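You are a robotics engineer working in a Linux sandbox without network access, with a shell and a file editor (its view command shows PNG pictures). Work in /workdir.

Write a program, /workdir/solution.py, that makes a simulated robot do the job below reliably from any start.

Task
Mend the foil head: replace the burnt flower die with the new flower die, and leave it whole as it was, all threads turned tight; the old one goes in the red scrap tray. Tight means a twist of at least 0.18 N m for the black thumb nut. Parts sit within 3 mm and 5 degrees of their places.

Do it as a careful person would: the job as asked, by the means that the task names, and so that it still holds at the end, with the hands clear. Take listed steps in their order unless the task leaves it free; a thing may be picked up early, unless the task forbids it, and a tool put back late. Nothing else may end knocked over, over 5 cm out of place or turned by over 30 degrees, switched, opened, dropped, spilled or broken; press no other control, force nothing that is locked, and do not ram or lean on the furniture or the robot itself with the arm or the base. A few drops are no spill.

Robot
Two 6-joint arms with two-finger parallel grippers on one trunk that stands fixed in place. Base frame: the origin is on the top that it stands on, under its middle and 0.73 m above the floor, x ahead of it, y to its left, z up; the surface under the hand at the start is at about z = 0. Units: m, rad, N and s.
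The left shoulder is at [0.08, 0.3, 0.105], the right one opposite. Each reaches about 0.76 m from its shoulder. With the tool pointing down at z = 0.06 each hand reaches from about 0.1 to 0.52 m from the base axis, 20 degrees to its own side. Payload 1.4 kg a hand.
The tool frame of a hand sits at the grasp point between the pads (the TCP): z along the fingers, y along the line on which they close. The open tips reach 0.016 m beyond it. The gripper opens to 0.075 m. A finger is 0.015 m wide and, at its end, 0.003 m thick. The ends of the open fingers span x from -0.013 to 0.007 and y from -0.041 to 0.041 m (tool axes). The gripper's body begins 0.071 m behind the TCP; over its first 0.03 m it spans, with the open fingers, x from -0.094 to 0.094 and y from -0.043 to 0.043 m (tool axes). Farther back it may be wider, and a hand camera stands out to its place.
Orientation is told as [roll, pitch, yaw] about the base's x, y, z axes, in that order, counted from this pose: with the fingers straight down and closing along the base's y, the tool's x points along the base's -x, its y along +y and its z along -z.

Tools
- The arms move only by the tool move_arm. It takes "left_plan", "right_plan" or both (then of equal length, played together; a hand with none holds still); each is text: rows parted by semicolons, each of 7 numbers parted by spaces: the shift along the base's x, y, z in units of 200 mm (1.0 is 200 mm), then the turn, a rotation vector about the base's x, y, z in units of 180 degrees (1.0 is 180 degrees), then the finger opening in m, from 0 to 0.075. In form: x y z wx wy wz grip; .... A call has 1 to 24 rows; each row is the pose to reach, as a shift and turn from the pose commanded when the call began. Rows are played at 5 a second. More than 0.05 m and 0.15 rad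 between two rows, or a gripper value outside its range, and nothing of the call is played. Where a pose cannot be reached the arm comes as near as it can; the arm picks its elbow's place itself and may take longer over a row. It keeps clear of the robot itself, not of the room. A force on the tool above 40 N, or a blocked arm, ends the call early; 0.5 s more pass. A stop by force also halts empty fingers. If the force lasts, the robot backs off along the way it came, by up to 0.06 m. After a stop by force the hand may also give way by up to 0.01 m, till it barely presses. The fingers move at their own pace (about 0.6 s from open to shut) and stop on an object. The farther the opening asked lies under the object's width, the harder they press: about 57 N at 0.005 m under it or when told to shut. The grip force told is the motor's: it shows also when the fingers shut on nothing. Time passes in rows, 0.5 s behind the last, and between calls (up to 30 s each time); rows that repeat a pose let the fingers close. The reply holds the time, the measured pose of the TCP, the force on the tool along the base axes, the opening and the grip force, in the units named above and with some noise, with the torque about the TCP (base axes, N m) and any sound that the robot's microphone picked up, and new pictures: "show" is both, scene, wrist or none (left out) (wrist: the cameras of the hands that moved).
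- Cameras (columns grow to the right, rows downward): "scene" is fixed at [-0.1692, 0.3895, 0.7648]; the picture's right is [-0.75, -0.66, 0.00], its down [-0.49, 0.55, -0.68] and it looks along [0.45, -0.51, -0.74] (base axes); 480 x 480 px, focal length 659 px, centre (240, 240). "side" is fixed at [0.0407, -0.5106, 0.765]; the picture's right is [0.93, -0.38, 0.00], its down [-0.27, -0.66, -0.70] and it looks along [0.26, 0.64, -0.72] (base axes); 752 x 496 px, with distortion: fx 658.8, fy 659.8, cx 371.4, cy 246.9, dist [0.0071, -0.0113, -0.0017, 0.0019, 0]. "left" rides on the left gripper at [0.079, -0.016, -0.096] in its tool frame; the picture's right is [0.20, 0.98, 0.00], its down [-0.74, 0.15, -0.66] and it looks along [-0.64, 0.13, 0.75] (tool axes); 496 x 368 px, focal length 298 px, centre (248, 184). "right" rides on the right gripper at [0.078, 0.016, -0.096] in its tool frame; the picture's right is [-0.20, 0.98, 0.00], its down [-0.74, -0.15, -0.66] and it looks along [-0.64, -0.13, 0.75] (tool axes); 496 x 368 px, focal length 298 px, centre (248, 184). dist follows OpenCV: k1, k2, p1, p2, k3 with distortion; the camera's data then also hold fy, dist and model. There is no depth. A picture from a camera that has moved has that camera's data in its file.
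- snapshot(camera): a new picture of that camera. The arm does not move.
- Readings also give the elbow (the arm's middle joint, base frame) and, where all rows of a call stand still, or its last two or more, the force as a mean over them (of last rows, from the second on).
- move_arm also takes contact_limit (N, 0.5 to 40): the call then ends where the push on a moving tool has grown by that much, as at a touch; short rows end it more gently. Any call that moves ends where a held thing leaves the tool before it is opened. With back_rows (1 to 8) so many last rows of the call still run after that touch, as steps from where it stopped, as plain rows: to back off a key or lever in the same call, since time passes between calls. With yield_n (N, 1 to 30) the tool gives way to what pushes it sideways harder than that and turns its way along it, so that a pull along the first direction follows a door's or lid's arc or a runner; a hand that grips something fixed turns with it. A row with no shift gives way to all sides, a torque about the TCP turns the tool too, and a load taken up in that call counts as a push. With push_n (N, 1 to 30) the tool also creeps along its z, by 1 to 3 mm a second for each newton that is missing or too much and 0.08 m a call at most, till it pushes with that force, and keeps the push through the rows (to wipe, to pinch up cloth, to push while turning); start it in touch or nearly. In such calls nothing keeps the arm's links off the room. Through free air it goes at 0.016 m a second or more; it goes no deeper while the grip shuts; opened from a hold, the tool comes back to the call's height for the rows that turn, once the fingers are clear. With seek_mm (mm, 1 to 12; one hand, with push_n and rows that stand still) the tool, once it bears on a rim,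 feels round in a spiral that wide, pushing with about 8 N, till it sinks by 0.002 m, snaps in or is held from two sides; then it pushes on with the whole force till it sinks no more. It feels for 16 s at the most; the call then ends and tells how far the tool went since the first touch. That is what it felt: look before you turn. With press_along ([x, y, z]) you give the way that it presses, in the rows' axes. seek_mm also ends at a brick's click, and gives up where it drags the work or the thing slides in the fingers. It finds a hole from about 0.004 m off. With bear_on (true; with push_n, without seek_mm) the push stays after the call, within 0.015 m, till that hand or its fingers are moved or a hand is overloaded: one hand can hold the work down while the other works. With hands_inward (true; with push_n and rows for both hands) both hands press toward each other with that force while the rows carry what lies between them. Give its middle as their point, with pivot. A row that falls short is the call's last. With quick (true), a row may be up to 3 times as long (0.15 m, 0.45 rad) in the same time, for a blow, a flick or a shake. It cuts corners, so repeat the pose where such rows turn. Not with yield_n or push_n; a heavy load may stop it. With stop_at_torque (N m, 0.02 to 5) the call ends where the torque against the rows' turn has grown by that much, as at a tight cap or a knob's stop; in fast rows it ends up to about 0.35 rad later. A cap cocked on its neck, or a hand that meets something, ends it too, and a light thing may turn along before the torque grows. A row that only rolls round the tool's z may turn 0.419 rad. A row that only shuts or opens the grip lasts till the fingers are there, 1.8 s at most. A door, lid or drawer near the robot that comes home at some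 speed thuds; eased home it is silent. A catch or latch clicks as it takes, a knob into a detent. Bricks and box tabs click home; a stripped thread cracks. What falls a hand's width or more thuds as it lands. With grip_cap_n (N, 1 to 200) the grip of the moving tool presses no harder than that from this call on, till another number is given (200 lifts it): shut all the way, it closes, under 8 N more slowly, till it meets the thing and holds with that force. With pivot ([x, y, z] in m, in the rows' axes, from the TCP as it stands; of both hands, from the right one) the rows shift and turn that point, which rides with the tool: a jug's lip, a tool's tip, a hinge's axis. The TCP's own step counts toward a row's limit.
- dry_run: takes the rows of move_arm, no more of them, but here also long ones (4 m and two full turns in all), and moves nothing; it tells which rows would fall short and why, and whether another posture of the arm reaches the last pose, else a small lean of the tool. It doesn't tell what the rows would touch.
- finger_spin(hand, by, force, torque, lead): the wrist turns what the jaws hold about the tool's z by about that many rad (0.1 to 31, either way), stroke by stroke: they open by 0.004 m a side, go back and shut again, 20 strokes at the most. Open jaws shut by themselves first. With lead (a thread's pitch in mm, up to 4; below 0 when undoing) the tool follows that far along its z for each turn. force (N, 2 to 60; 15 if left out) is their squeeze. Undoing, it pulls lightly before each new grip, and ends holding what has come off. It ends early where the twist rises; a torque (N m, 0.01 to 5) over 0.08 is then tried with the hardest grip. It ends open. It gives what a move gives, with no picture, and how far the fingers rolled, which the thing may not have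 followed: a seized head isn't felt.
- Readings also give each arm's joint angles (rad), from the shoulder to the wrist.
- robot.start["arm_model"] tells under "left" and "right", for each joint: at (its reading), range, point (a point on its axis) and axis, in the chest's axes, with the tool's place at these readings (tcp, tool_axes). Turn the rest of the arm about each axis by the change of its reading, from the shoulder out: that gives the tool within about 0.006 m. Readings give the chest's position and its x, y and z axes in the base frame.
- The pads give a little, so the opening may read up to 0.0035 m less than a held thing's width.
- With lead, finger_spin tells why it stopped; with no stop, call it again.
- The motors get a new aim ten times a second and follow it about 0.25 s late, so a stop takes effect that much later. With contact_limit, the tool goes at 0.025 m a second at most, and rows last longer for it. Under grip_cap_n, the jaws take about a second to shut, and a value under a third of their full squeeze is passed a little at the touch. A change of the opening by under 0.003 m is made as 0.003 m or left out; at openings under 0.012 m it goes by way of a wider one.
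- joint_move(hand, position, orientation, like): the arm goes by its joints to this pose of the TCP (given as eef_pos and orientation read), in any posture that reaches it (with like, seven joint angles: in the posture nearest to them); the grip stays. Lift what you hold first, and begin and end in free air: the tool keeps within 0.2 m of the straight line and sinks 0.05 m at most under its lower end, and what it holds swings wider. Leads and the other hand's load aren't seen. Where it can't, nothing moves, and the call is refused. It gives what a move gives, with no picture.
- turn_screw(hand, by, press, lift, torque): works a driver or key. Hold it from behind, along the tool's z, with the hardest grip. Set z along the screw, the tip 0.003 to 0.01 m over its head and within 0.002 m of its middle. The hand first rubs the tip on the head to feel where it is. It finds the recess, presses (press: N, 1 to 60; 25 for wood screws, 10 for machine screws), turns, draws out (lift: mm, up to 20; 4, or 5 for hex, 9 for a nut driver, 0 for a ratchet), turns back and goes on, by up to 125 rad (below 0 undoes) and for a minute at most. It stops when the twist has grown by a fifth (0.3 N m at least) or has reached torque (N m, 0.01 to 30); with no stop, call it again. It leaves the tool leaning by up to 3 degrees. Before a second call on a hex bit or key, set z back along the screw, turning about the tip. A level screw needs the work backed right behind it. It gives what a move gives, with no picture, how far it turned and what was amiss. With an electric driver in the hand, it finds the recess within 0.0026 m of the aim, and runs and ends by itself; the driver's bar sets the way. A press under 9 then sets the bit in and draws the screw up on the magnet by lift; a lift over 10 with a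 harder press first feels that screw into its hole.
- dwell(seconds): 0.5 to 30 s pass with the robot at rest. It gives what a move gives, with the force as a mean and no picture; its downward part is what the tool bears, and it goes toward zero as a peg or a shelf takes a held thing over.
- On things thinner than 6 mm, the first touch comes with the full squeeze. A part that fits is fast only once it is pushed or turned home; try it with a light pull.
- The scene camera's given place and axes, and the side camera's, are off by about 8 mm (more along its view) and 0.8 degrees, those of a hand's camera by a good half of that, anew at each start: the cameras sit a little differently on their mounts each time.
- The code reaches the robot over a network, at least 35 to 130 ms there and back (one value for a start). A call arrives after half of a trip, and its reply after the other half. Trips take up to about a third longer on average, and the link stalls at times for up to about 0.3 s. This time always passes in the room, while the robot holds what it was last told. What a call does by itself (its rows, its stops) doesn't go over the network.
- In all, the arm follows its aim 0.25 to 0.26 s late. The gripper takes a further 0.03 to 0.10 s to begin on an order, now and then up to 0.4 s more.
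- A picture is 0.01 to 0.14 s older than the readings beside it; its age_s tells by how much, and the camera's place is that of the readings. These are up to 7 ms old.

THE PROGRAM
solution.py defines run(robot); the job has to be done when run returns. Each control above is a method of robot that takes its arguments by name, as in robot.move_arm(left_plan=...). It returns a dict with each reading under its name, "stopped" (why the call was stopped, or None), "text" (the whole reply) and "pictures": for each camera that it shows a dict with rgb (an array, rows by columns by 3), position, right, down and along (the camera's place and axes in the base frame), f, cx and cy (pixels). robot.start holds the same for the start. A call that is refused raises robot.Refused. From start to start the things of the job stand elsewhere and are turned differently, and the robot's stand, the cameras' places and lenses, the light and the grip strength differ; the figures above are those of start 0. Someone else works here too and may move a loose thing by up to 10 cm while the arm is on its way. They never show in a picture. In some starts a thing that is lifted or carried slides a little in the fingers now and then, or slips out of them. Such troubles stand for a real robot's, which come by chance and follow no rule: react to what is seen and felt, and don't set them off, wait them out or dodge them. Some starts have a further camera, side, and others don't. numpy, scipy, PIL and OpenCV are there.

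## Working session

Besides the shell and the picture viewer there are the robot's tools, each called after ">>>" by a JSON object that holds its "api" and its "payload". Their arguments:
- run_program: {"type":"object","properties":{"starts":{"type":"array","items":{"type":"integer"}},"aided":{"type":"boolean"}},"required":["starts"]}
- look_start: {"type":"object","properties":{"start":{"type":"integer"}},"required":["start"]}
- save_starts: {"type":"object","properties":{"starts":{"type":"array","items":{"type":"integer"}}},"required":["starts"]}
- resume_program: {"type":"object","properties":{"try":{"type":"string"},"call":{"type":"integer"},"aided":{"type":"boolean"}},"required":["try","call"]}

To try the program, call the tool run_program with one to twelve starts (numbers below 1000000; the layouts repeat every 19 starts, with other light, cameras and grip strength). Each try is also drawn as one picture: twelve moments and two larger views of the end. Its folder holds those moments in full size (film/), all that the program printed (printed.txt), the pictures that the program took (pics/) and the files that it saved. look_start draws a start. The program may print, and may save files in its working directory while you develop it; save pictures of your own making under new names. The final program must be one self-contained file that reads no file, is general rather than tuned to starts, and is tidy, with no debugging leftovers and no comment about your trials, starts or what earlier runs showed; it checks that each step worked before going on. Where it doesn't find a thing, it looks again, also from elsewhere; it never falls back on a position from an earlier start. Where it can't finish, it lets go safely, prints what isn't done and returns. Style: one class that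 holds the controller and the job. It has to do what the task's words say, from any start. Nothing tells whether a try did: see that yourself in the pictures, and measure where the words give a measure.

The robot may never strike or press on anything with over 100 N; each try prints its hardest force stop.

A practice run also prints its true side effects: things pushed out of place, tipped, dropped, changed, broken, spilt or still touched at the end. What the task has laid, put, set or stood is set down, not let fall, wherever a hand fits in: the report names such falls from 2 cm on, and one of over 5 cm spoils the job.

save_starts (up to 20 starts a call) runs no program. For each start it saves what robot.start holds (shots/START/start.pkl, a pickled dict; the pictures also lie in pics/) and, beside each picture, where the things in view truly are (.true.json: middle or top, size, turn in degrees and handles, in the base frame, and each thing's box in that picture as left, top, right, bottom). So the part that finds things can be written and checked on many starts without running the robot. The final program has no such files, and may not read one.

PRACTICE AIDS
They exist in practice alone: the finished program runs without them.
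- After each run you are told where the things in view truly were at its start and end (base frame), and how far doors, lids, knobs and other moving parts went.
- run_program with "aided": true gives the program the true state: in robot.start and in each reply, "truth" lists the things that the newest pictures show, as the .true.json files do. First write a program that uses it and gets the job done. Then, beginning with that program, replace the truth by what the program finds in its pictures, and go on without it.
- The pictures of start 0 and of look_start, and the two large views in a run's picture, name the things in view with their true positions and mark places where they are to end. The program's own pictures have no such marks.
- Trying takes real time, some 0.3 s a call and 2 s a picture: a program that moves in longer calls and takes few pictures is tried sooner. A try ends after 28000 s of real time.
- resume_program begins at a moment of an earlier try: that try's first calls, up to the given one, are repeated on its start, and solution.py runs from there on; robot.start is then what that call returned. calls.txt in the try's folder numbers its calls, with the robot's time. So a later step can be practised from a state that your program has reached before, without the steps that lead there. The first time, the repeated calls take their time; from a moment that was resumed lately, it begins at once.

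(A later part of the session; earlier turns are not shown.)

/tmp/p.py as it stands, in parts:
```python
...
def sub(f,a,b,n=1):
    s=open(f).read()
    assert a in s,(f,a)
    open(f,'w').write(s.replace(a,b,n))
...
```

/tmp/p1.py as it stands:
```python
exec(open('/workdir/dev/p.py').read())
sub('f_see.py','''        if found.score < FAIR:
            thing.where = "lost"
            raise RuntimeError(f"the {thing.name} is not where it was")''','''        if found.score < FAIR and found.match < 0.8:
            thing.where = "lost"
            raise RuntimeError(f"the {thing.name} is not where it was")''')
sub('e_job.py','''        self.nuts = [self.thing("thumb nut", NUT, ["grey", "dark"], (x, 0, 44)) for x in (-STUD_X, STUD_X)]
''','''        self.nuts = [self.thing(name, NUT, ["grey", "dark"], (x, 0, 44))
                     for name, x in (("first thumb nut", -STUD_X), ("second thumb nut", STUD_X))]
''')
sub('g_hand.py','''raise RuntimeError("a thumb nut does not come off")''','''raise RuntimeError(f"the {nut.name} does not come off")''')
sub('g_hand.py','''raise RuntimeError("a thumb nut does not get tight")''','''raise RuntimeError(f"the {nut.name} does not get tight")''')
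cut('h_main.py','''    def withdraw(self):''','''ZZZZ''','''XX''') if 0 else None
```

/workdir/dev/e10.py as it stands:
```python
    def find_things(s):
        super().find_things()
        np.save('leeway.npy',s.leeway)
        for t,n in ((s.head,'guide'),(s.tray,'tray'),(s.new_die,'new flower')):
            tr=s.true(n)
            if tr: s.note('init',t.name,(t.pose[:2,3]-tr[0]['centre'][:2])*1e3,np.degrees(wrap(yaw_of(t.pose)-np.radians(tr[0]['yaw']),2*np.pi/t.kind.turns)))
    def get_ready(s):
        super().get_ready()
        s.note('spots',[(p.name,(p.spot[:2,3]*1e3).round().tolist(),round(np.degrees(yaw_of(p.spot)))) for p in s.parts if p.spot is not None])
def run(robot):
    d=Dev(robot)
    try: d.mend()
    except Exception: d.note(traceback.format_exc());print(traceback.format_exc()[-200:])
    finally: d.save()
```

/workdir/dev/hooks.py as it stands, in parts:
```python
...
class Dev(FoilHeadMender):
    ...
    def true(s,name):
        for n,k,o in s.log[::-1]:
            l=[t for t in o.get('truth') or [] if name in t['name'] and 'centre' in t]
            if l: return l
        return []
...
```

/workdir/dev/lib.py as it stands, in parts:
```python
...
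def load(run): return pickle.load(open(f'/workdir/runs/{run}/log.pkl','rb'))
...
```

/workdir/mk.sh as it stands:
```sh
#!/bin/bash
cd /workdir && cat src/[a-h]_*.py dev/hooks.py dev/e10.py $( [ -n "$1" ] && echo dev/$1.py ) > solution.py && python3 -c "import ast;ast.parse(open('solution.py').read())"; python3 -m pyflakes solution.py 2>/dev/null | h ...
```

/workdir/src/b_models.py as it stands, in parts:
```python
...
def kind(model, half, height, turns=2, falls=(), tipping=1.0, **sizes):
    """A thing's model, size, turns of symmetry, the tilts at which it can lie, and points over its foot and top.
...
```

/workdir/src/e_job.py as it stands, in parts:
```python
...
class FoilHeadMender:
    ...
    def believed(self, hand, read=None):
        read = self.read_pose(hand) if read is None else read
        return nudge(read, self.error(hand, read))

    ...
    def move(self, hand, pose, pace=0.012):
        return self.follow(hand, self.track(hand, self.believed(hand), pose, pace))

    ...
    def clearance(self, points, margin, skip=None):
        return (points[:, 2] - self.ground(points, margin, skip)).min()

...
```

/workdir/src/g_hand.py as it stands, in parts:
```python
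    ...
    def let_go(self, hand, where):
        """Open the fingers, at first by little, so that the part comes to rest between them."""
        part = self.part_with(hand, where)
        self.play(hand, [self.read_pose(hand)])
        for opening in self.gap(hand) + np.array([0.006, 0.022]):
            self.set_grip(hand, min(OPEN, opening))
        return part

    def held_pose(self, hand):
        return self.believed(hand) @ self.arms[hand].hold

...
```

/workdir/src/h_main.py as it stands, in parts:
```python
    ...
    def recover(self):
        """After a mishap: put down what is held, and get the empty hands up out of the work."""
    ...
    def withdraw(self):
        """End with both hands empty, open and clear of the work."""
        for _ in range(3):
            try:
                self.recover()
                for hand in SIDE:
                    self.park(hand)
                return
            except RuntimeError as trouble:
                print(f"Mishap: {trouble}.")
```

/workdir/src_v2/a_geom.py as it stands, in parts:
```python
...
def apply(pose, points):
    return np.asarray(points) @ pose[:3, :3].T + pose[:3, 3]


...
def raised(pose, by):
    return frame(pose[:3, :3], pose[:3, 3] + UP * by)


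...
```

```bash
cd /workdir/src; python3 /tmp/p1.py; cat > /tmp/p2.py <<'EOF'
exec(open('/workdir/dev/p.py').read())
sub('h_main.py','''        """End with both hands empty, open and clear of the work."""
        for _ in range(3):
            try:
                self.recover()
''','''        """End with both hands empty, open and clear. A part that finds no place is set on what is under it."""
        for attempt in range(4):
            try:
                for hand, arm in self.arms.items():
                    if arm.held and attempt > 1:
                        height = self.clearance(apply(self.held_pose(hand), arm.held.kind.hull), 0)
                        self.move(hand, raised(self.believed(hand), -height), 0.004)
                        self.let_go(hand, "lost")
                self.recover()
''')
EOF
python3 /tmp/p2.py; cd ..; grep -n "thumb nut\|\.name" dev/hooks.py dev/e10.py dev/e11.py dev/e14.py | cut -c1-220; cat dev/hooks.py
```

```text
dev/hooks.py:41:        name={'new die':'new flower','burnt die':'burnt'}.get(part.name,part.name)
dev/hooks.py:45:        name={'new die':'new flower','burnt die':'burnt'}.get(thing.name,thing.name)
dev/e10.py:6:            if tr: s.note('init',t.name,(t.pose[:2,3]-tr[0]['centre'][:2])*1e3,np.degrees(wrap(yaw_of(t.pose)-np.radians(tr[0]['yaw']),2*np.pi/t.kind.turns)))
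dev/e10.py:9:        s.note('spots',[(p.name,(p.spot[:2,3]*1e3).round().tolist(),round(np.degrees(yaw_of(p.spot)))) for p in s.parts if p.spot is not None])
dev/e11.py:6:        s.step=(step.__name__,id(part[0]) if part else 0);s.note('STEP',step.__name__,*[p.name for p in part]);return super().persist(step,*part)
dev/e11.py:9:        if arm.held and s.step not in s.done and len(poses)>5 and apart(poses[0],poses[-1])>.04 and arm.held.name in WHICH:
dev/e11.py:13:                s.note('DROP',arm.held.name,s.held_pose(hand)[:3,3]*1e3)
dev/e11.py:30:SEED=0;CHANCE=1.0;WHICH=('thumb nut','die frame','foil guide','new die','burnt die')
dev/e14.py:5:        name={'new die':'new flower','burnt die':'burnt'}.get(part.name,part.name)
dev/e14.py:24:        s.note('DROP',part.name,s.held_pose(hand)[:3,3]*1e3)


# ======== development hooks
import pickle, traceback, time as _time
MD=np.array([1e3,1e3,1e3,57.3,57.3,57.3])
def draw(view,items,sc=2,gamma=.7):
    im=cv2.resize((255*(view.rgb/255.)**gamma).astype(np.uint8),None,fx=sc,fy=sc,interpolation=cv2.INTER_CUBIC)
    for j,(m,T) in enumerate(items):
        _,uv,_=visible_edges(view,m,T,[it for i,it in enumerate(items) if i!=j])
        for u,v in (uv+.5)*sc-.5: cv2.circle(im,(int(round(u*4)),int(round(v*4))),3,[(0,255,0),(255,0,255),(0,255,255)][j%3],-1,cv2.LINE_AA,2)
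    return im
class Dev(FoilHeadMender):
    def __init__(s,robot):
        s.log=[('start',{},robot.start)];s.out=open('notes.txt','w');s.views={};s.last={};s.nshow=0;super().__init__(robot)
    def call(s,control,**k):
        o=super().call(control,**k);s.log.append((control,k,o))
        if control not in('snapshot','dry_run'):
            h=k.get('hand') or ('left' if 'left_plan' in k else 'right')
            extra=[l for l in o['text'].split('\n') if not l.startswith(('left_','right_','chest','t:','stops so far','stopped')) and 'joints allow' not in l]
            if extra or o['stopped']: s.note('  !',control,h,o['stopped'],extra)
        return o
    def look(s,*a,**k):
        v=super().look(*a,**k);s.views[len(s.log)-1]=(v.pose,getattr(v,'tool',None),np.packbits(v.open));return v
    def note(s,*a):
        def f(x):
            if isinstance(x,np.ndarray): return '['+' '.join('%.1f'%v for v in x.ravel())+']'
            return '%.3g'%x if isinstance(x,(float,np.floating)) else str(x)
        print(len(s.log)-1,*map(f,a),file=s.out,flush=True)
    def state(s,h,tag=''):
        r=s.reading;T=s.believed(h)
        s.note(tag,h,'t',int(r['t']),T[:3,3]*1e3,'yaw',np.degrees(yaw_of(T)),'tilt',np.degrees(T[:2,2]),'F',np.array(r[h+'_wrist_force']),'gap',r[h+'_finger_gap']*1e3,r[h+'_finger_force'])
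    def show(s,view,items):
        n=len(s.log)-1;s.nshow=s.nshow+1 if s.last.get('show')==n else 0;s.last['show']=n
        cv2.imwrite('v%03d%s.jpg'%(n,'abcdefghijklmnopqrstuvwxyz'[s.nshow%26] if s.nshow else ''),draw(view,items)[...,::-1])
    def true(s,name):
        for n,k,o in s.log[::-1]:
            l=[t for t in o.get('truth') or [] if name in t['name'] and 'centre' in t]
            if l: return l
        return []
    def tell(s,part):
        name={'new die':'new flower','burnt die':'burnt'}.get(part.name,part.name)
        s.note('   truth',[(t['centre'],t['yaw'],t['tilt']) for t in s.true(name)])
    def examine(s,thing,near,views):
        T=[s.head,s.tray,*s.parts];n=len(s.log)-1
        name={'new die':'new flower','burnt die':'burnt'}.get(thing.name,thing.name)
        tr=[t for c,k,o in s.log[-8:] for t in o.get('truth') or [] if name in t['name'] and 'centre' in t]
        pickle.dump(dict(things=[(t.pose,t.where) for t in T],which=[t is thing for t in T].index(True),near=near,leeway=s.leeway,truth=tr,
            views=[(v.rgb,v.pose,v.focal,v.centre,v.open,v.hand,v.tool,v.read) for v in views]),open('case%03d.pkl'%n,'wb'))
        return super().examine(thing,near,views)
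    def save(s):
        pickle.dump(s.log,open('log.pkl','wb'));pickle.dump(s.views,open('views.pkl','wb'))
```

```bash
cd /workdir; sed -i "s/name={'new die':'new flower','burnt die':'burnt'}/name={'new die':'new flower','burnt die':'burnt','first thumb nut':'thumb nut','second thumb nut':'thumb nut'}/" dev/hooks.py dev/e14.py; sed -i "s/WHICH=('thumb nut',/WHICH=('first thumb nut','second thumb nut',/" dev/e11.py; ./mk.sh e12; tail -12 solution.py
```

```text
    try: d.mend()
    except Exception: d.note(traceback.format_exc());print(traceback.format_exc()[-200:])
    finally: d.save()
def run(robot):
    d=Dev(robot)
    import io,contextlib
    buf=io.StringIO()
    try:
        with contextlib.redirect_stdout(buf): d.mend()
        print(buf.getvalue().replace('Mishap: the','').replace('\n',' ')[:200].split(': the head is')[0])
    except Exception: d.note(traceback.format_exc());print(traceback.format_exc()[-200:])
    finally: d.save()
```

>>> {"api": "run_program", "payload": {"starts": [75,76,77,78,79,80,81,82,83,84,85,86]}}

```text
start 75: the program ran to its end; ended at 1494 s after 610 calls; force stops 0; side effects: none; picture: runs/036_start75/film.png
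truly, at the start (base frame, m): new flower die middle [0.33, -0.122, 0.016], turned 37.0 degrees; black die frame middle [0.26, 0.02, 0.029], turned -90.0 degrees; silver foil guide middle [0.26, 0.02, 0.04], turned -90.0 degrees; black thumb nut middle [0.26, 0.084, 0.055], turned -90.0 degrees; black thumb nut middle [0.26, -0.044, 0.055], turned -90.0 degrees; burnt flower die middle [0.26, 0.02, 0.032], turned -90.0 degrees; scrap top [0.133, 0.163, 0.004], turned -122.0 degrees; white mouth seal middle [0.3, -0.545, 0.006], turned 90.0 degrees; foil head leaflet middle [0.504, -0.093, 0.133], turned -98.0 degrees; orange shoulder ring middle [0.205, -0.565, 0.007], turned 90.0 degrees; red scrap tray middle [0.133, 0.163, 0.015], turned -122.0 degrees; silvered glass liner middle [0.315, -0.64, 0.078], turned 90.0 degrees
truly, at the end (base frame, m): new flower die middle [0.26, 0.02, 0.032], turned 90.0 degrees; black die frame middle [0.26, 0.02, 0.029], turned -90.0 degrees; silver foil guide middle [0.26, 0.02, 0.04], turned -90.0 degrees; black thumb nut middle [0.26, 0.084, 0.055], turned -28.0 degrees; black thumb nut middle [0.26, -0.044, 0.055], turned -10.0 degrees; burnt flower die middle [0.135, 0.163, 0.02], turned -33.0 degrees; scrap top [0.133, 0.163, 0.004], turned -122.0 degrees; red scrap tray middle [0.133, 0.163, 0.015], turned -122.0 degrees; white mouth seal middle [0.3, -0.545, 0.006], turned 90.0 degrees; orange shoulder ring middle [0.205, -0.565, 0.007], turned 90.0 degrees; silvered glass liner middle [0.315, -0.64, 0.078], turned 90.0 degrees; foil head leaflet middle [0.504, -0.093, 0.133], turned -98.0 degrees; black liner cushion middle [0.205, -0.655, 0.01], turned 90.0 degrees
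Mishap: something is in the way of the left hand. Done

start 76: the program ran to its end; ended at 1521 s after 604 calls; force stops 0; side effects: none; picture: runs/036_start76/film.png
truly, at the start (base frame, m): new flower die middle [0.29, -0.158, 0.016], turned -148.0 degrees; black die frame middle [0.31, 0.02, 0.029], turned -90.0 degrees; silver foil guide middle [0.31, 0.02, 0.04], turned -90.0 degrees; black thumb nut middle [0.31, 0.084, 0.055], turned -90.0 degrees; black thumb nut middle [0.31, -0.044, 0.055], turned -90.0 degrees; burnt flower die middle [0.31, 0.02, 0.032], turned -90.0 degrees; scrap top [0.27, 0.242, 0.004], turned -113.0 degrees; red scrap tray middle [0.27, 0.242, 0.015], turned -113.0 degrees; foil head leaflet middle [0.531, 0.109, 0.133], turned -82.0 degrees; silvered glass liner middle [0.365, -0.64, 0.078], turned 90.0 degrees; black liner cushion middle [0.255, -0.655, 0.01], turned 90.0 degrees
truly, at the end (base frame, m): new flower die middle [0.31, 0.02, 0.032], turned -90.0 degrees; black die frame middle [0.31, 0.02, 0.029], turned -90.0 degrees; silver foil guide middle [0.31, 0.02, 0.04], turned -90.0 degrees; black thumb nut middle [0.31, 0.084, 0.055], turned -15.0 degrees; black thumb nut middle [0.31, -0.044, 0.055], turned -34.0 degrees; burnt flower die middle [0.271, 0.242, 0.02], turned -24.0 degrees; scrap top [0.27, 0.242, 0.004], turned -113.0 degrees; red scrap tray middle [0.27, 0.242, 0.015], turned -113.0 degrees; white mouth seal middle [0.35, -0.545, 0.006], turned 90.0 degrees; silvered glass liner middle [0.365, -0.64, 0.078], turned 90.0 degrees; foil head leaflet middle [0.531, 0.109, 0.133], turned -82.0 degrees
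Done

start 77: the program ran to its end; ended at 1652 s after 675 calls; force stops 0; side effects: none; picture: runs/036_start77/film.png
truly, at the start (base frame, m): new flower die middle [0.217, -0.127, 0.016], turned 119.0 degrees; black die frame middle [0.31, -0.03, 0.029], turned -90.0 degrees; silver foil guide middle [0.31, -0.03, 0.04], turned -90.0 degrees; black thumb nut middle [0.31, 0.034, 0.055], turned -90.0 degrees; black thumb nut middle [0.31, -0.094, 0.055], turned -90.0 degrees; burnt flower die middle [0.31, -0.03, 0.032], turned -90.0 degrees; scrap top [0.202, 0.156, 0.004], turned -54.0 degrees; red scrap tray middle [0.202, 0.156, 0.015], turned -54.0 degrees; foil head leaflet middle [0.559, -0.083, 0.133], turned -91.0 degrees; white mouth seal middle [0.35, -0.595, 0.006], turned 90.0 degrees; orange shoulder ring middle [0.255, -0.615, 0.007], turned 90.0 degrees; silvered glass liner middle [0.365, -0.69, 0.078], turned 90.0 degrees; black liner cushion middle [0.255, -0.705, 0.01], turned 90.0 degrees
truly, at the end (base frame, m): new flower die middle [0.31, -0.03, 0.032], turned 180.0 degrees; black die frame middle [0.31, -0.03, 0.029], turned -90.0 degrees; silver foil guide middle [0.31, -0.03, 0.04], turned -90.0 degrees; black thumb nut middle [0.31, 0.034, 0.055], turned 158.0 degrees; black thumb nut middle [0.31, -0.094, 0.055], turned -17.0 degrees; burnt flower die middle [0.2, 0.157, 0.02], turned -54.0 degrees; scrap top [0.202, 0.157, 0.004], turned -53.0 degrees; red scrap tray middle [0.202, 0.157, 0.015], turned -53.0 degrees; white mouth seal middle [0.35, -0.595, 0.006], turned 90.0 degrees; orange shoulder ring middle [0.255, -0.615, 0.007], turned 90.0 degrees; silvered glass liner middle [0.365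, -0.69, 0.078], turned 90.0 degrees; foil head leaflet middle [0.559, -0.083, 0.133], turned -91.0 degrees; black liner cushion middle [0.255, -0.705, 0.01], turned 90.0 degrees
 second thumb nut slipped out of the fingers.  second thumb nut lay where the left hand could not grip it.  foil guide does not sit in its place. Done

start 78: the program ran to its end; ended at 1618 s after 651 calls; force stops 0; side effects: none; picture: runs/036_start78/film.png
truly, at the start (base frame, m): new flower die middle [0.174, -0.173, 0.016], turned -73.0 degrees; black die frame middle [0.31, -0.08, 0.029], turned -90.0 degrees; silver foil guide middle [0.31, -0.08, 0.04], turned -90.0 degrees; black thumb nut middle [0.31, -0.016, 0.055], turned -90.0 degrees; black thumb nut middle [0.31, -0.144, 0.055], turned -90.0 degrees; burnt flower die middle [0.31, -0.08, 0.032], turned -90.0 degrees; scrap top [0.167, 0.102, 0.004], turned -86.0 degrees; foil head leaflet middle [0.545, -0.065, 0.133], turned -91.0 degrees; red scrap tray middle [0.167, 0.102, 0.015], turned -86.0 degrees; white mouth seal middle [0.35, -0.645, 0.006], turned 90.0 degrees; orange shoulder ring middle [0.255, -0.665, 0.007], turned 90.0 degrees
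truly, at the end (base frame, m): new flower die middle [0.31, -0.08, 0.032], turned -90.0 degrees; black die frame middle [0.31, -0.08, 0.029], turned -90.0 degrees; silver foil guide middle [0.31, -0.08, 0.04], turned -90.0 degrees; black thumb nut middle [0.31, -0.016, 0.055], turned -150.0 degrees; black thumb nut middle [0.31, -0.144, 0.055], turned -43.0 degrees; burnt flower die middle [0.166, 0.106, 0.02], turned 5.0 degrees; scrap top [0.167, 0.102, 0.004], turned -86.0 degrees; red scrap tray middle [0.167, 0.102, 0.015], turned -86.0 degrees; white mouth seal middle [0.35, -0.645, 0.006], turned 90.0 degrees; orange shoulder ring middle [0.255, -0.665, 0.007], turned 90.0 degrees; foil head leaflet middle [0.545, -0.065, 0.133], turned -91.0 degrees; silvered glass liner middle [0.365, -0.74, 0.078], turned 90.0 degrees
 die frame slipped out of the fingers. Done

start 79: the program ran to its end; ended at 1466 s after 639 calls; force stops 0; side effects: none; picture: runs/036_start79/film.png
truly, at the start (base frame, m): new flower die middle [0.363, -0.234, 0.016], turned 172.0 degrees; black die frame middle [0.31, -0.08, 0.029], turned -90.0 degrees; silver foil guide middle [0.31, -0.08, 0.04], turned -90.0 degrees; black thumb nut middle [0.31, -0.016, 0.055], turned -90.0 degrees; black thumb nut middle [0.31, -0.144, 0.055], turned -90.0 degrees; burnt flower die middle [0.31, -0.08, 0.032], turned -90.0 degrees; scrap top [0.235, 0.153, 0.004], turned -89.0 degrees; foil head leaflet middle [0.554, -0.135, 0.133], turned -95.0 degrees; red scrap tray middle [0.235, 0.153, 0.015], turned -89.0 degrees; white mouth seal middle [0.35, -0.645, 0.006], turned 90.0 degrees; orange shoulder ring middle [0.255, -0.665, 0.007], turned 90.0 degrees
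truly, at the end (base frame, m): new flower die middle [0.31, -0.08, 0.032], turned -180.0 degrees; black die frame middle [0.31, -0.08, 0.029], turned -90.0 degrees; silver foil guide middle [0.31, -0.08, 0.04], turned -90.0 degrees; black thumb nut middle [0.31, -0.016, 0.055], turned -89.0 degrees; black thumb nut middle [0.31, -0.144, 0.055], turned 7.0 degrees; burnt flower die middle [0.234, 0.157, 0.02], turned 91.0 degrees; scrap top [0.235, 0.153, 0.004], turned -89.0 degrees; red scrap tray middle [0.235, 0.153, 0.015], turned -89.0 degrees; foil head leaflet middle [0.554, -0.135, 0.133], turned -95.0 degrees; white mouth seal middle [0.35, -0.645, 0.006], turned 90.0 degrees; orange shoulder ring middle [0.255, -0.665, 0.007], turned 90.0 degrees; silvered glass liner middle [0.365, -0.74, 0.078], turned 90.0 degrees
Done

start 80: the program ran to its end; ended at 1620 s after 656 calls; force stops 0; side effects: none; picture: runs/036_start80/film.png
truly, at the start (base frame, m): new flower die middle [0.121, -0.015, 0.016], turned -20.0 degrees; black die frame middle [0.31, 0.22, 0.029], turned -90.0 degrees; silver foil guide middle [0.31, 0.22, 0.04], turned -90.0 degrees; black thumb nut middle [0.31, 0.284, 0.055], turned -90.0 degrees; black thumb nut middle [0.31, 0.156, 0.055], turned -90.0 degrees; burnt flower die middle [0.31, 0.22, 0.032], turned -90.0 degrees; scrap top [0.222, 0.396, 0.004], turned -114.0 degrees; white mouth seal middle [0.35, -0.345, 0.006], turned 90.0 degrees; silvered glass liner middle [0.365, -0.44, 0.078], turned 90.0 degrees; foil head leaflet middle [0.534, 0.117, 0.133], turned -95.0 degrees; red scrap tray middle [0.222, 0.396, 0.015], turned -114.0 degrees
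truly, at the end (base frame, m): new flower die middle [0.31, 0.22, 0.032], turned 90.0 degrees; black die frame middle [0.31, 0.221, 0.029], turned -90.0 degrees; silver foil guide middle [0.31, 0.22, 0.04], turned -90.0 degrees; black thumb nut middle [0.31, 0.284, 0.055], turned -28.0 degrees; black thumb nut middle [0.31, 0.156, 0.055], turned -7.0 degrees; burnt flower die middle [0.217, 0.388, 0.02], turned -24.0 degrees; scrap top [0.222, 0.396, 0.004], turned -114.0 degrees; orange shoulder ring middle [0.255, -0.365, 0.007], turned 90.0 degrees; red scrap tray middle [0.222, 0.396, 0.015], turned -114.0 degrees; white mouth seal middle [0.35, -0.345, 0.006], turned 90.0 degrees; silvered glass liner middle [0.365, -0.44, 0.078], turned 90.0 degrees; black liner cushion middle [0.255, -0.455, 0.01], turned 90.0 degrees; flask foot middle [0.3, -0.57, 0.016], turned -90.0 degrees; foil head leaflet middle [0.534, 0.117, 0.133], turned -95.0 degrees
Mishap: something is in the way of the left hand.  new die lay where the left hand could not grip it.  new die lay where the left hand could not grip it.  new die sits askew in the fingers. Done: the

start 81: the program ran to its end; ended at 1513 s after 632 calls; force stops 0; side effects: none; picture: runs/036_start81/film.png
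truly, at the start (base frame, m): new flower die middle [0.144, -0.145, 0.016], turned -90.0 degrees; black die frame middle [0.31, 0.02, 0.029], turned -90.0 degrees; silver foil guide middle [0.31, 0.02, 0.04], turned -90.0 degrees; black thumb nut middle [0.31, 0.084, 0.055], turned -90.0 degrees; black thumb nut middle [0.31, -0.044, 0.055], turned -90.0 degrees; burnt flower die middle [0.31, 0.02, 0.032], turned -90.0 degrees; scrap top [0.181, 0.167, 0.004], turned -59.0 degrees; red scrap tray middle [0.181, 0.167, 0.015], turned -59.0 degrees; white mouth seal middle [0.35, -0.545, 0.006], turned 90.0 degrees; foil head leaflet middle [0.543, -0.051, 0.133], turned -100.0 degrees; orange shoulder ring middle [0.255, -0.565, 0.007], turned 90.0 degrees; silvered glass liner middle [0.365, -0.64, 0.078], turned 90.0 degrees; black liner cushion middle [0.255, -0.655, 0.01], turned 90.0 degrees
truly, at the end (base frame, m): new flower die middle [0.31, 0.02, 0.032], turned -90.0 degrees; black die frame middle [0.31, 0.02, 0.029], turned -90.0 degrees; silver foil guide middle [0.31, 0.02, 0.04], turned -90.0 degrees; black thumb nut middle [0.31, 0.084, 0.055], turned -32.0 degrees; black thumb nut middle [0.31, -0.044, 0.055], turned -12.0 degrees; burnt flower die middle [0.18, 0.168, 0.02], turned -60.0 degrees; scrap top [0.181, 0.167, 0.004], turned -59.0 degrees; red scrap tray middle [0.181, 0.167, 0.015], turned -59.0 degrees; white mouth seal middle [0.35, -0.545, 0.006], turned 90.0 degrees; orange shoulder ring middle [0.255, -0.565, 0.007], turned 90.0 degrees; silvered glass liner middle [0.365, -0.64, 0.078], turned 90.0 degrees; black liner cushion middle [0.255, -0.655, 0.01], turned 90.0 degrees; foil head leaflet middle [0.543, -0.051, 0.133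], turned -100.0 degrees
 new die is not where it was. Done

start 82: the program ran to its end; ended at 1484 s after 618 calls; force stops 0; side effects: none; picture: runs/036_start82/film.png
truly, at the start (base frame, m): new flower die middle [0.18, 0.053, 0.016], turned -130.0 degrees; black die frame middle [0.31, -0.08, 0.029], turned -90.0 degrees; silver foil guide middle [0.31, -0.08, 0.04], turned -90.0 degrees; black thumb nut middle [0.31, -0.016, 0.055], turned -90.0 degrees; black thumb nut middle [0.31, -0.144, 0.055], turned -90.0 degrees; burnt flower die middle [0.31, -0.08, 0.032], turned -90.0 degrees; scrap top [0.305, 0.192, 0.004], turned -110.0 degrees; red scrap tray middle [0.305, 0.192, 0.015], turned -110.0 degrees; foil head leaflet middle [0.545, -0.084, 0.133], turned -73.0 degrees
truly, at the end (base frame, m): new flower die middle [0.31, -0.08, 0.032], turned 180.0 degrees; black die frame middle [0.31, -0.08, 0.029], turned -90.0 degrees; silver foil guide middle [0.31, -0.08, 0.04], turned -90.0 degrees; black thumb nut middle [0.31, -0.016, 0.055], turned -31.0 degrees; black thumb nut middle [0.31, -0.144, 0.055], turned -28.0 degrees; burnt flower die middle [0.305, 0.191, 0.02], turned 69.0 degrees; scrap top [0.305, 0.192, 0.004], turned -110.0 degrees; red scrap tray middle [0.305, 0.192, 0.015], turned -110.0 degrees; white mouth seal middle [0.35, -0.645, 0.006], turned 90.0 degrees; foil head leaflet middle [0.545, -0.084, 0.133], turned -73.0 degrees
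 second thumb nut is not where it was. Done

start 83: the program ran to its end; ended at 1504 s after 610 calls; force stops 0; side effects: none; picture: runs/036_start83/film.png
truly, at the start (base frame, m): new flower die middle [0.385, -0.119, 0.016], turned 33.0 degrees; black die frame middle [0.31, 0.02, 0.029], turned -90.0 degrees; silver foil guide middle [0.31, 0.02, 0.04], turned -90.0 degrees; black thumb nut middle [0.31, 0.084, 0.055], turned -90.0 degrees; black thumb nut middle [0.31, -0.044, 0.055], turned -90.0 degrees; burnt flower die middle [0.31, 0.02, 0.032], turned -90.0 degrees; scrap top [0.18, 0.188, 0.004], turned -98.0 degrees; red scrap tray middle [0.18, 0.188, 0.015], turned -98.0 degrees; white mouth seal middle [0.35, -0.545, 0.006], turned 90.0 degrees; foil head leaflet middle [0.555, -0.026, 0.133], turned -88.0 degrees
truly, at the end (base frame, m): new flower die middle [0.31, 0.02, 0.032], turned 90.0 degrees; black die frame middle [0.31, 0.02, 0.029], turned -90.0 degrees; silver foil guide middle [0.31, 0.02, 0.04], turned -90.0 degrees; black thumb nut middle [0.31, 0.084, 0.055], turned -43.0 degrees; black thumb nut middle [0.31, -0.044, 0.055], turned -29.0 degrees; burnt flower die middle [0.186, 0.195, 0.02], turned -98.0 degrees; scrap top [0.18, 0.188, 0.004], turned -98.0 degrees; red scrap tray middle [0.18, 0.188, 0.015], turned -98.0 degrees; orange shoulder ring middle [0.255, -0.565, 0.007], turned 90.0 degrees; white mouth seal middle [0.35, -0.545, 0.006], turned 90.0 degrees; silvered glass liner middle [0.365, -0.64, 0.078], turned 90.0 degrees; foil head leaflet middle [0.555, -0.026, 0.133], turned -88.0 degrees
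 new die is not where it was. Done

start 84: the program ran to its end; ended at 1115 s after 617 calls; force stops 0; side effects: none; picture: runs/036_start84/film.png
truly, at the start (base frame, m): new flower die middle [0.07, -0.148, 0.016], turned -111.0 degrees; black die frame middle [0.26, -0.08, 0.029], turned -90.0 degrees; silver foil guide middle [0.26, -0.08, 0.04], turned -90.0 degrees; black thumb nut middle [0.26, -0.016, 0.055], turned -90.0 degrees; black thumb nut middle [0.26, -0.144, 0.055], turned -90.0 degrees; burnt flower die middle [0.26, -0.08, 0.032], turned -90.0 degrees; scrap top [0.243, 0.107, 0.004], turned -95.0 degrees; red scrap tray middle [0.243, 0.107, 0.015], turned -95.0 degrees; foil head leaflet middle [0.515, 0.001, 0.133], turned -85.0 degrees; white mouth seal middle [0.3, -0.645, 0.006], turned 90.0 degrees; orange shoulder ring middle [0.205, -0.665, 0.007], turned 90.0 degrees
truly, at the end (base frame, m): new flower die middle [0.07, -0.148, 0.016], turned -111.0 degrees; black die frame middle [0.302, -0.252, 0.005], turned -150.0 degrees; silver foil guide middle [0.353, -0.329, 0.006], turned -150.0 degrees; black thumb nut middle [0.343, 0.003, 0.011], turned -94.0 degrees; black thumb nut middle [0.147, 0.064, 0.011], turned -27.0 degrees; burnt flower die middle [0.247, 0.107, 0.02], turned -4.0 degrees; scrap top [0.243, 0.107, 0.004], turned -95.0 degrees; red scrap tray middle [0.243, 0.107, 0.015], turned -95.0 degrees; foil head leaflet middle [0.515, 0.001, 0.133], turned -85.0 degrees; silvered glass liner middle [0.315, -0.74, 0.078], turned 90.0 degrees
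 new die lay where the right hand could not grip it.  new die lay where the right hand could not grip it.  new die lay where the right hand could not grip it.  new die lay where the right hand could n

start 85: the program ran to its end; ended at 1466 s after 582 calls; force stops 0; side effects: none; picture: runs/036_start85/film.png
truly, at the start (base frame, m): new flower die middle [0.382, -0.137, 0.016], turned 27.0 degrees; black die frame middle [0.26, -0.13, 0.029], turned -90.0 degrees; silver foil guide middle [0.26, -0.13, 0.04], turned -90.0 degrees; black thumb nut middle [0.26, -0.066, 0.055], turned -90.0 degrees; black thumb nut middle [0.26, -0.194, 0.055], turned -90.0 degrees; burnt flower die middle [0.26, -0.13, 0.032], turned -90.0 degrees; scrap top [0.215, 0.124, 0.004], turned -60.0 degrees; red scrap tray middle [0.215, 0.124, 0.015], turned -60.0 degrees; foil head leaflet middle [0.552, -0.047, 0.133], turned -83.0 degrees
truly, at the end (base frame, m): new flower die middle [0.26, -0.13, 0.032], turned 0.0 degrees; black die frame middle [0.26, -0.13, 0.029], turned -90.0 degrees; silver foil guide middle [0.26, -0.13, 0.04], turned -90.0 degrees; black thumb nut middle [0.26, -0.066, 0.055], turned -33.0 degrees; black thumb nut middle [0.26, -0.194, 0.055], turned -25.0 degrees; burnt flower die middle [0.214, 0.124, 0.02], turned 30.0 degrees; scrap top [0.215, 0.124, 0.004], turned -60.0 degrees; red scrap tray middle [0.215, 0.124, 0.015], turned -60.0 degrees; white mouth seal middle [0.3, -0.695, 0.006], turned 90.0 degrees; foil head leaflet middle [0.552, -0.047, 0.133], turned -83.0 degrees; orange shoulder ring middle [0.205, -0.715, 0.007], turned 90.0 degrees
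Done

start 86: the program ran to its end; ended at 1495 s after 618 calls; force stops 0; side effects: none; picture: runs/036_start86/film.png
truly, at the start (base frame, m): new flower die middle [0.208, -0.187, 0.016], turned 3.0 degrees; black die frame middle [0.26, 0.02, 0.029], turned -90.0 degrees; silver foil guide middle [0.26, 0.02, 0.04], turned -90.0 degrees; black thumb nut middle [0.26, 0.084, 0.055], turned -90.0 degrees; black thumb nut middle [0.26, -0.044, 0.055], turned -90.0 degrees; burnt flower die middle [0.26, 0.02, 0.032], turned -90.0 degrees; scrap top [0.253, 0.255, 0.004], turned -74.0 degrees; red scrap tray middle [0.253, 0.255, 0.015], turned -74.0 degrees; foil head leaflet middle [0.562, 0.152, 0.133], turned -92.0 degrees; orange shoulder ring middle [0.205, -0.565, 0.007], turned 90.0 degrees; silvered glass liner middle [0.315, -0.64, 0.078], turned 90.0 degrees; black liner cushion middle [0.205, -0.655, 0.01], turned 90.0 degrees
truly, at the end (base frame, m): new flower die middle [0.26, 0.02, 0.032], turned 0.0 degrees; black die frame middle [0.26, 0.02, 0.029], turned -90.0 degrees; silver foil guide middle [0.26, 0.02, 0.04], turned -90.0 degrees; black thumb nut middle [0.26, 0.084, 0.055], turned -15.0 degrees; black thumb nut middle [0.26, -0.044, 0.055], turned -25.0 degrees; burnt flower die middle [0.253, 0.257, 0.02], turned 16.0 degrees; scrap top [0.253, 0.255, 0.004], turned -74.0 degrees; red scrap tray middle [0.253, 0.255, 0.015], turned -74.0 degrees; white mouth seal middle [0.3, -0.545, 0.006], turned 90.0 degrees; orange shoulder ring middle [0.205, -0.565, 0.007], turned 90.0 degrees; silvered glass liner middle [0.315, -0.64, 0.078], turned 90.0 degrees; foil head leaflet middle [0.562, 0.152, 0.133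], turned -92.0 degrees
Done
```

```bash
cd /workdir; grep -n -E "TROUBLE|dry|DRAG|examined|init|spots" runs/036_start84/notes.txt | cut -c1-260 | head -60; echo; grep -n -E "TROUBLE|dry|DRAG|examined|init|spots" runs/036_start80/notes.txt | cut -c1-260 | head -70
```

```text
24:30 spots [('burnt die', [170.0, -80.0], 92), ('die frame', [310.0, -260.0], 32), ('foil guide', [360.0, -340.0], 32), ('first thumb nut', [140.0, 60.0], 92), ('second thumb nut', [340.0, 0.0], 92)]
52:105 dry right 3 every row is in reach
55:109 dry right 2 every row is in reach
130:263 dry right 4 every row is in reach
133:267 dry right 2 every row is in reach
138:277 dry left 5 every row is in reach
141:282 dry left 2 every row is in reach
144:285 dry left 2 every row is in reach
159:306 dry right 3 every row is in reach
162:310 dry right 2 every row is in reach
165:313 dry right 4 right hand would fall short: row 4 (row 4: the arm would meet the robot's body; short by 0.016 m and 0.0 rad; no clear posture reaches the last pose from here; 
166:314 dry right 4 right hand would fall short: row 4 (row 4: the arm would meet the robot's body; short by 0.045 m and 0.0 rad; no clear posture reaches the last pose from here)
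167:315 dry right 4 right hand would fall short: row 4 (row 4: the arm would meet the robot's body; short by 0.016 m and 0.0 rad; no clear posture reaches the last pose from here; 
168:316 dry right 4 right hand would fall short: row 4 (row 4: the arm would meet the robot's body; short by 0.045 m and 0.0 rad; no clear posture reaches the last pose from here)
169:317 dry right 4 right hand would fall short: row 4 (row 4: the arm would meet the robot's body; short by 0.038 m and 0.0 rad; no clear posture reaches the last pose from here)
170:318 dry right 4 right hand would fall short: row 4 (row 4: the arm would meet the robot's body; short by 0.038 m and 0.0 rad; no clear posture reaches the last pose from here)
171:319 dry right 2 right hand would fall short: row 2 (row 2: the arm would meet the robot's body; short by 0.054 m and 0.0 rad; no clear posture reaches the last pose from here)
172:320 dry right 2 right hand would fall short: row 2 (row 2: the arm would meet the robot's body; short by 0.054 m and 0.0 rad; no clear posture reaches the last pose from here)
173:321 dry right 4 right hand would fall short: row 4 (row 4: the arm would meet the robot's body; short by 0.055 m and 0.0 rad; no clear posture reaches the last pose from here)
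174:322 dry right 3 right hand would fall short: row 3 (row 3: the arm would meet the robot's body; short by 0.055 m and 0.0 rad; no clear posture reaches the last pose from here)
175:323 dry right 2 right hand would fall short: row 2 (row 2: the arm would meet the robot's body; short by 0.054 m and 0.0 rad; no clear posture reaches the last pose from here)
176:324 dry right 2 every row is in reach
177:325 dry right 2 right hand would fall short: row 2 (row 2: the arm would meet the robot's body; short by 0.052 m and 0.0 rad; no clear posture reaches the last pose from here; 
178:326 dry right 5 right hand would fall short: row 5 (row 5: the arm would meet the robot's body; short by 0.055 m and 0.0 rad; no clear posture reaches the last pose from here)
179:327 dry right 4 right hand would fall short: row 4 (row 4: the arm would meet the robot's body; short by 0.047 m and 0.0 rad; no clear posture reaches the last pose from here; 
180:328 dry right 4 every row is in reach
181:329 dry right 4 right hand would fall short: row 4 (row 4: the arm would meet the robot's body; short by 0.055 m and 0.0 rad; no clear posture reaches the last pose from here)
182:329 TROUBLE the new die lay where the right hand could not grip it
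189:339 examined new die 0 7 0.568 3 [67.8 -159.1 6.3] 4.17
191:340 dry right 6 right hand would fall short: row 6 (row 6: the arm would meet the robot's body; short by 0.046 m and 0.0 rad; no clear posture reaches the last pose from here)
192:341 dry right 6 right hand would fall short: row 6 (row 6: the arm would meet the robot's body; short by 0.046 m and 0.0 rad; no clear posture reaches the last pose from here)
193:342 dry right 2 right hand would fall short: row 2 (row 2: the arm would meet the robot's body; short by 0.048 m and 0.0 rad; no clear posture reaches the last pose from here)
194:343 dry right 2 right hand would fall short: row 2 (row 2: the arm would meet the robot's body; short by 0.048 m and 0.0 rad; no clear posture reaches the last pose from here)
195:344 dry right 3 right hand would fall short: row 3 (row 3: the arm would meet the robot's body; short by 0.048 m and 0.0 rad; no clear posture reaches the last pose from here)
196:345 dry right 3 right hand would fall short: row 3 (row 3: the arm would meet the robot's body; short by 0.048 m and 0.0 rad; no clear posture reaches the last pose from here)
197:346 dry right 3 right hand would fall short: row 3 (row 3: the arm would meet the robot's body; short by 0.054 m and 0.0 rad; no clear posture reaches the last pose from here)
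198:347 dry right 3 right hand would fall short: row 3 (row 3: the arm would meet the robot's body; short by 0.054 m and 0.0 rad; no clear posture reaches the last pose from here)
199:348 dry right 3 right hand would fall short: row 3 (row 3: the arm would meet the robot's body; short by 0.054 m and 0.0 rad; no clear posture reaches the last pose from here)
200:349 dry right 3 every row is in reach
201:350 dry right 3 right hand would fall short: row 3 (row 3: the arm would meet the robot's body; short by 0.054 m and 0.0 rad; no clear posture reaches the last pose from here; 
202:351 dry right 6 every row is in reach
203:352 dry right 6 right hand would fall short: row 6 (row 6: the arm would meet the robot's body; short by 0.055 m and 0.0 rad; no clear posture reaches the last pose from here)
204:353 dry right 2 every row is in reach
205:354 dry right 2 right hand would fall short: row 2 (row 2: the arm would meet the robot's body; short by 0.055 m and 0.0 rad; no clear posture reaches the last pose from here)
206:355 dry right 6 right hand would fall short: row 6 (row 6: the arm would meet the robot's body; short by 0.054 m and 0.0 rad; no clear posture reaches the last pose from here)
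207:355 TROUBLE the new die lay where the right hand could not grip it
214:362 examined new die 0 6 0.516 3 [68.8 -159.9 6.2] 3.02
229:387 dry right 3 every row is in reach
232:391 dry right 2 every row is in reach
235:394 dry right 4 right hand would fall short: row 4 (row 4: the arm would meet the robot's body; short by 0.015 m and 0.0 rad; no clear posture reaches the last pose from here; 
236:395 dry right 4 right hand would fall short: row 4 (row 4: the arm would meet the robot's body; short by 0.046 m and 0.0 rad; no clear posture reaches the last pose from here)
237:396 dry right 4 right hand would fall short: row 4 (row 4: the arm would meet the robot's body; short by 0.015 m and 0.0 rad; no clear posture reaches the last pose from here; 
238:397 dry right 4 right hand would fall short: row 4 (row 4: the arm would meet the robot's body; short by 0.046 m and 0.0 rad; no clear posture reaches the last pose from here)
239:398 dry right 4 right hand would fall short: row 4 (row 4: the arm would meet the robot's body; short by 0.036 m and 0.0 rad; no clear posture reaches the last pose from here)
240:399 dry right 4 right hand would fall short: row 4 (row 4: the arm would meet the robot's body; short by 0.036 m and 0.0 rad; no clear posture reaches the last pose from here)
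241:400 dry right 2 right hand would fall short: row 2 (row 2: the arm would meet the robot's body; short by 0.054 m and 0.0 rad; no clear posture reaches the last pose from here)
242:401 dry right 2 right hand would fall short: row 2 (row 2: the arm would meet the robot's body; short by 0.054 m and 0.0 rad; no clear posture reaches the last pose from here)
243:402 dry right 3 right hand would fall short: row 3 (row 3: the arm would meet the robot's body; short by 0.055 m and 0.0 rad; no clear posture reaches the last pose from here)
244:403 dry right 4 right hand would fall short: row 4 (row 4: the arm would meet the robot's body; short by 0.055 m and 0.0 rad; no clear posture reaches the last pose from here)
245:404 dry right 2 right hand would fall short: row 2 (row 2: the arm would meet the robot's body; short by 0.054 m and 0.0 rad; no clear posture reaches the last pose from here)

22:29 spots [('die frame', [190.0, 160.0], 90), ('foil guide', [300.0, 20.0], 90), ('first thumb nut', [220.0, 20.0], 90), ('second thumb nut', [200.0, -40.0], 90)]
32:41 TROUBLE something is in the way of the left hand
122:269 dry left 2 every row is in reach
125:272 dry left 2 every row is in reach
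139:292 dry left 3 every row is in reach
142:295 dry left 2 every row is in reach
145:298 dry left 2 every row is in reach
149:306 dry left 5 left hand would fall short: row 4 (row 4: joint 4 at its end (1 is at the shoulder); short by 0.005 m and 0.017 rad; another posture of the arm reaches the last
150:307 dry left 5 left hand would fall short: row 4 (row 4: joint 4 at its end (1 is at the shoulder); short by 0.005 m and 0.017 rad; another posture of the arm reaches the last
151:307 TROUBLE the new die lay where the left hand could not grip it
159:316 examined new die 9 7 1.1 3 [109.6 -3.4 4.1] 0.602
162:318 dry left 4 every row is in reach
165:322 TROUBLE the new die lay where the left hand could not grip it
173:332 examined new die 4 8 1.11 3 [109.6 -2.6 3.6] 0.841
176:334 dry left 4 every row is in reach
179:339 dry left 2 every row is in reach
182:342 dry left 2 every row is in reach
191:353 TROUBLE the new die sits askew in the fingers
202:369 examined new die 234 10 0.917 3 [339.1 381.5 1.2] 0.708
227:397 dry left 4 every row is in reach
230:401 dry left 2 every row is in reach
233:404 dry left 2 every row is in reach
```

```bash
cd /workdir; ls shots | tr '\n' ' '; python3 - <<'EOF'
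import glob,json,re
rows=[]
for d in glob.glob('shots/*'):
    s=int(d.split('/')[-1]);things={}
    for f in glob.glob(d+'/pics/*.true.json'):
        j=json.load(open(f))
        for t in (j if isinstance(j,list) else j.get('things',[])):
            things[t['name']]=t
    g=lambda n:[ (t.get('centre') or t.get('top'),t.get('yaw')) for k,t in things.items() if n in k][:1]
    rows.append((s%19,s,g('new flower'),g('red scrap'),g('guide')))
for r in sorted(rows): print(r)
EOF
```

```text
0 1 10 11 12 13 14 15 16 17 18 2 3 4 5 6 7 8 9 (0, 0, [([0.29, -0.158, 0.016], -148.0)], [([0.27, 0.242, 0.015], -113.0)], [([0.31, 0.02, 0.04], -90.0)])
(1, 1, [([0.217, -0.127, 0.016], 119.0)], [([0.202, 0.156, 0.015], -54.0)], [([0.31, -0.03, 0.04], -90.0)])
(2, 2, [([0.174, -0.173, 0.016], -73.0)], [([0.167, 0.102, 0.015], -86.0)], [([0.31, -0.08, 0.04], -90.0)])
(3, 3, [([0.363, -0.234, 0.016], 172.0)], [([0.235, 0.153, 0.015], -89.0)], [([0.31, -0.08, 0.04], -90.0)])
(4, 4, [([0.121, -0.015, 0.016], -20.0)], [([0.222, 0.396, 0.015], -114.0)], [([0.31, 0.22, 0.04], -90.0)])
(5, 5, [([0.144, -0.145, 0.016], -90.0)], [([0.181, 0.167, 0.015], -59.0)], [([0.31, 0.02, 0.04], -90.0)])
(6, 6, [([0.18, 0.053, 0.016], -130.0)], [([0.305, 0.192, 0.015], -110.0)], [([0.31, -0.08, 0.04], -90.0)])
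(7, 7, [([0.385, -0.119, 0.016], 33.0)], [([0.18, 0.188, 0.015], -98.0)], [([0.31, 0.02, 0.04], -90.0)])
(8, 8, [([0.07, -0.148, 0.016], -111.0)], [([0.243, 0.107, 0.015], -95.0)], [([0.26, -0.08, 0.04], -90.0)])
(9, 9, [([0.382, -0.137, 0.016], 27.0)], [([0.215, 0.124, 0.015], -60.0)], [([0.26, -0.13, 0.04], -90.0)])
(10, 10, [([0.208, -0.187, 0.016], 3.0)], [([0.253, 0.255, 0.015], -74.0)], [([0.26, 0.02, 0.04], -90.0)])
(11, 11, [([0.316, -0.271, 0.016], -102.0)], [([0.332, 0.27, 0.015], -69.0)], [([0.31, 0.02, 0.04], -90.0)])
(12, 12, [([0.402, 0.008, 0.016], -39.0)], [([0.148, 0.152, 0.015], -125.0)], [([0.26, -0.08, 0.04], -90.0)])
(13, 13, [([0.163, 0.147, 0.016], -36.0)], [([0.241, 0.268, 0.015], -65.0)], [([0.31, 0.07, 0.04], -90.0)])
(14, 14, [([0.25, -0.29, 0.016], -31.0)], [([0.315, 0.071, 0.015], -56.0)], [([0.26, -0.13, 0.04], -90.0)])
(15, 15, [([0.136, -0.128, 0.016], 165.0)], [([0.176, 0.199, 0.015], -99.0)], [([0.31, 0.02, 0.04], -90.0)])
(16, 16, [([0.216, -0.17, 0.016], -11.0)], [([0.162, -0.027, 0.015], 91.0)], [([0.26, 0.02, 0.04], -90.0)])
(17, 17, [([0.198, -0.213, 0.016], -85.0)], [([0.269, 0.221, 0.015], -85.0)], [([0.26, -0.03, 0.04], -90.0)])
(18, 18, [([0.33, -0.122, 0.016], 37.0)], [([0.133, 0.163, 0.015], -122.0)], [([0.26, 0.02, 0.04], -90.0)])
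```

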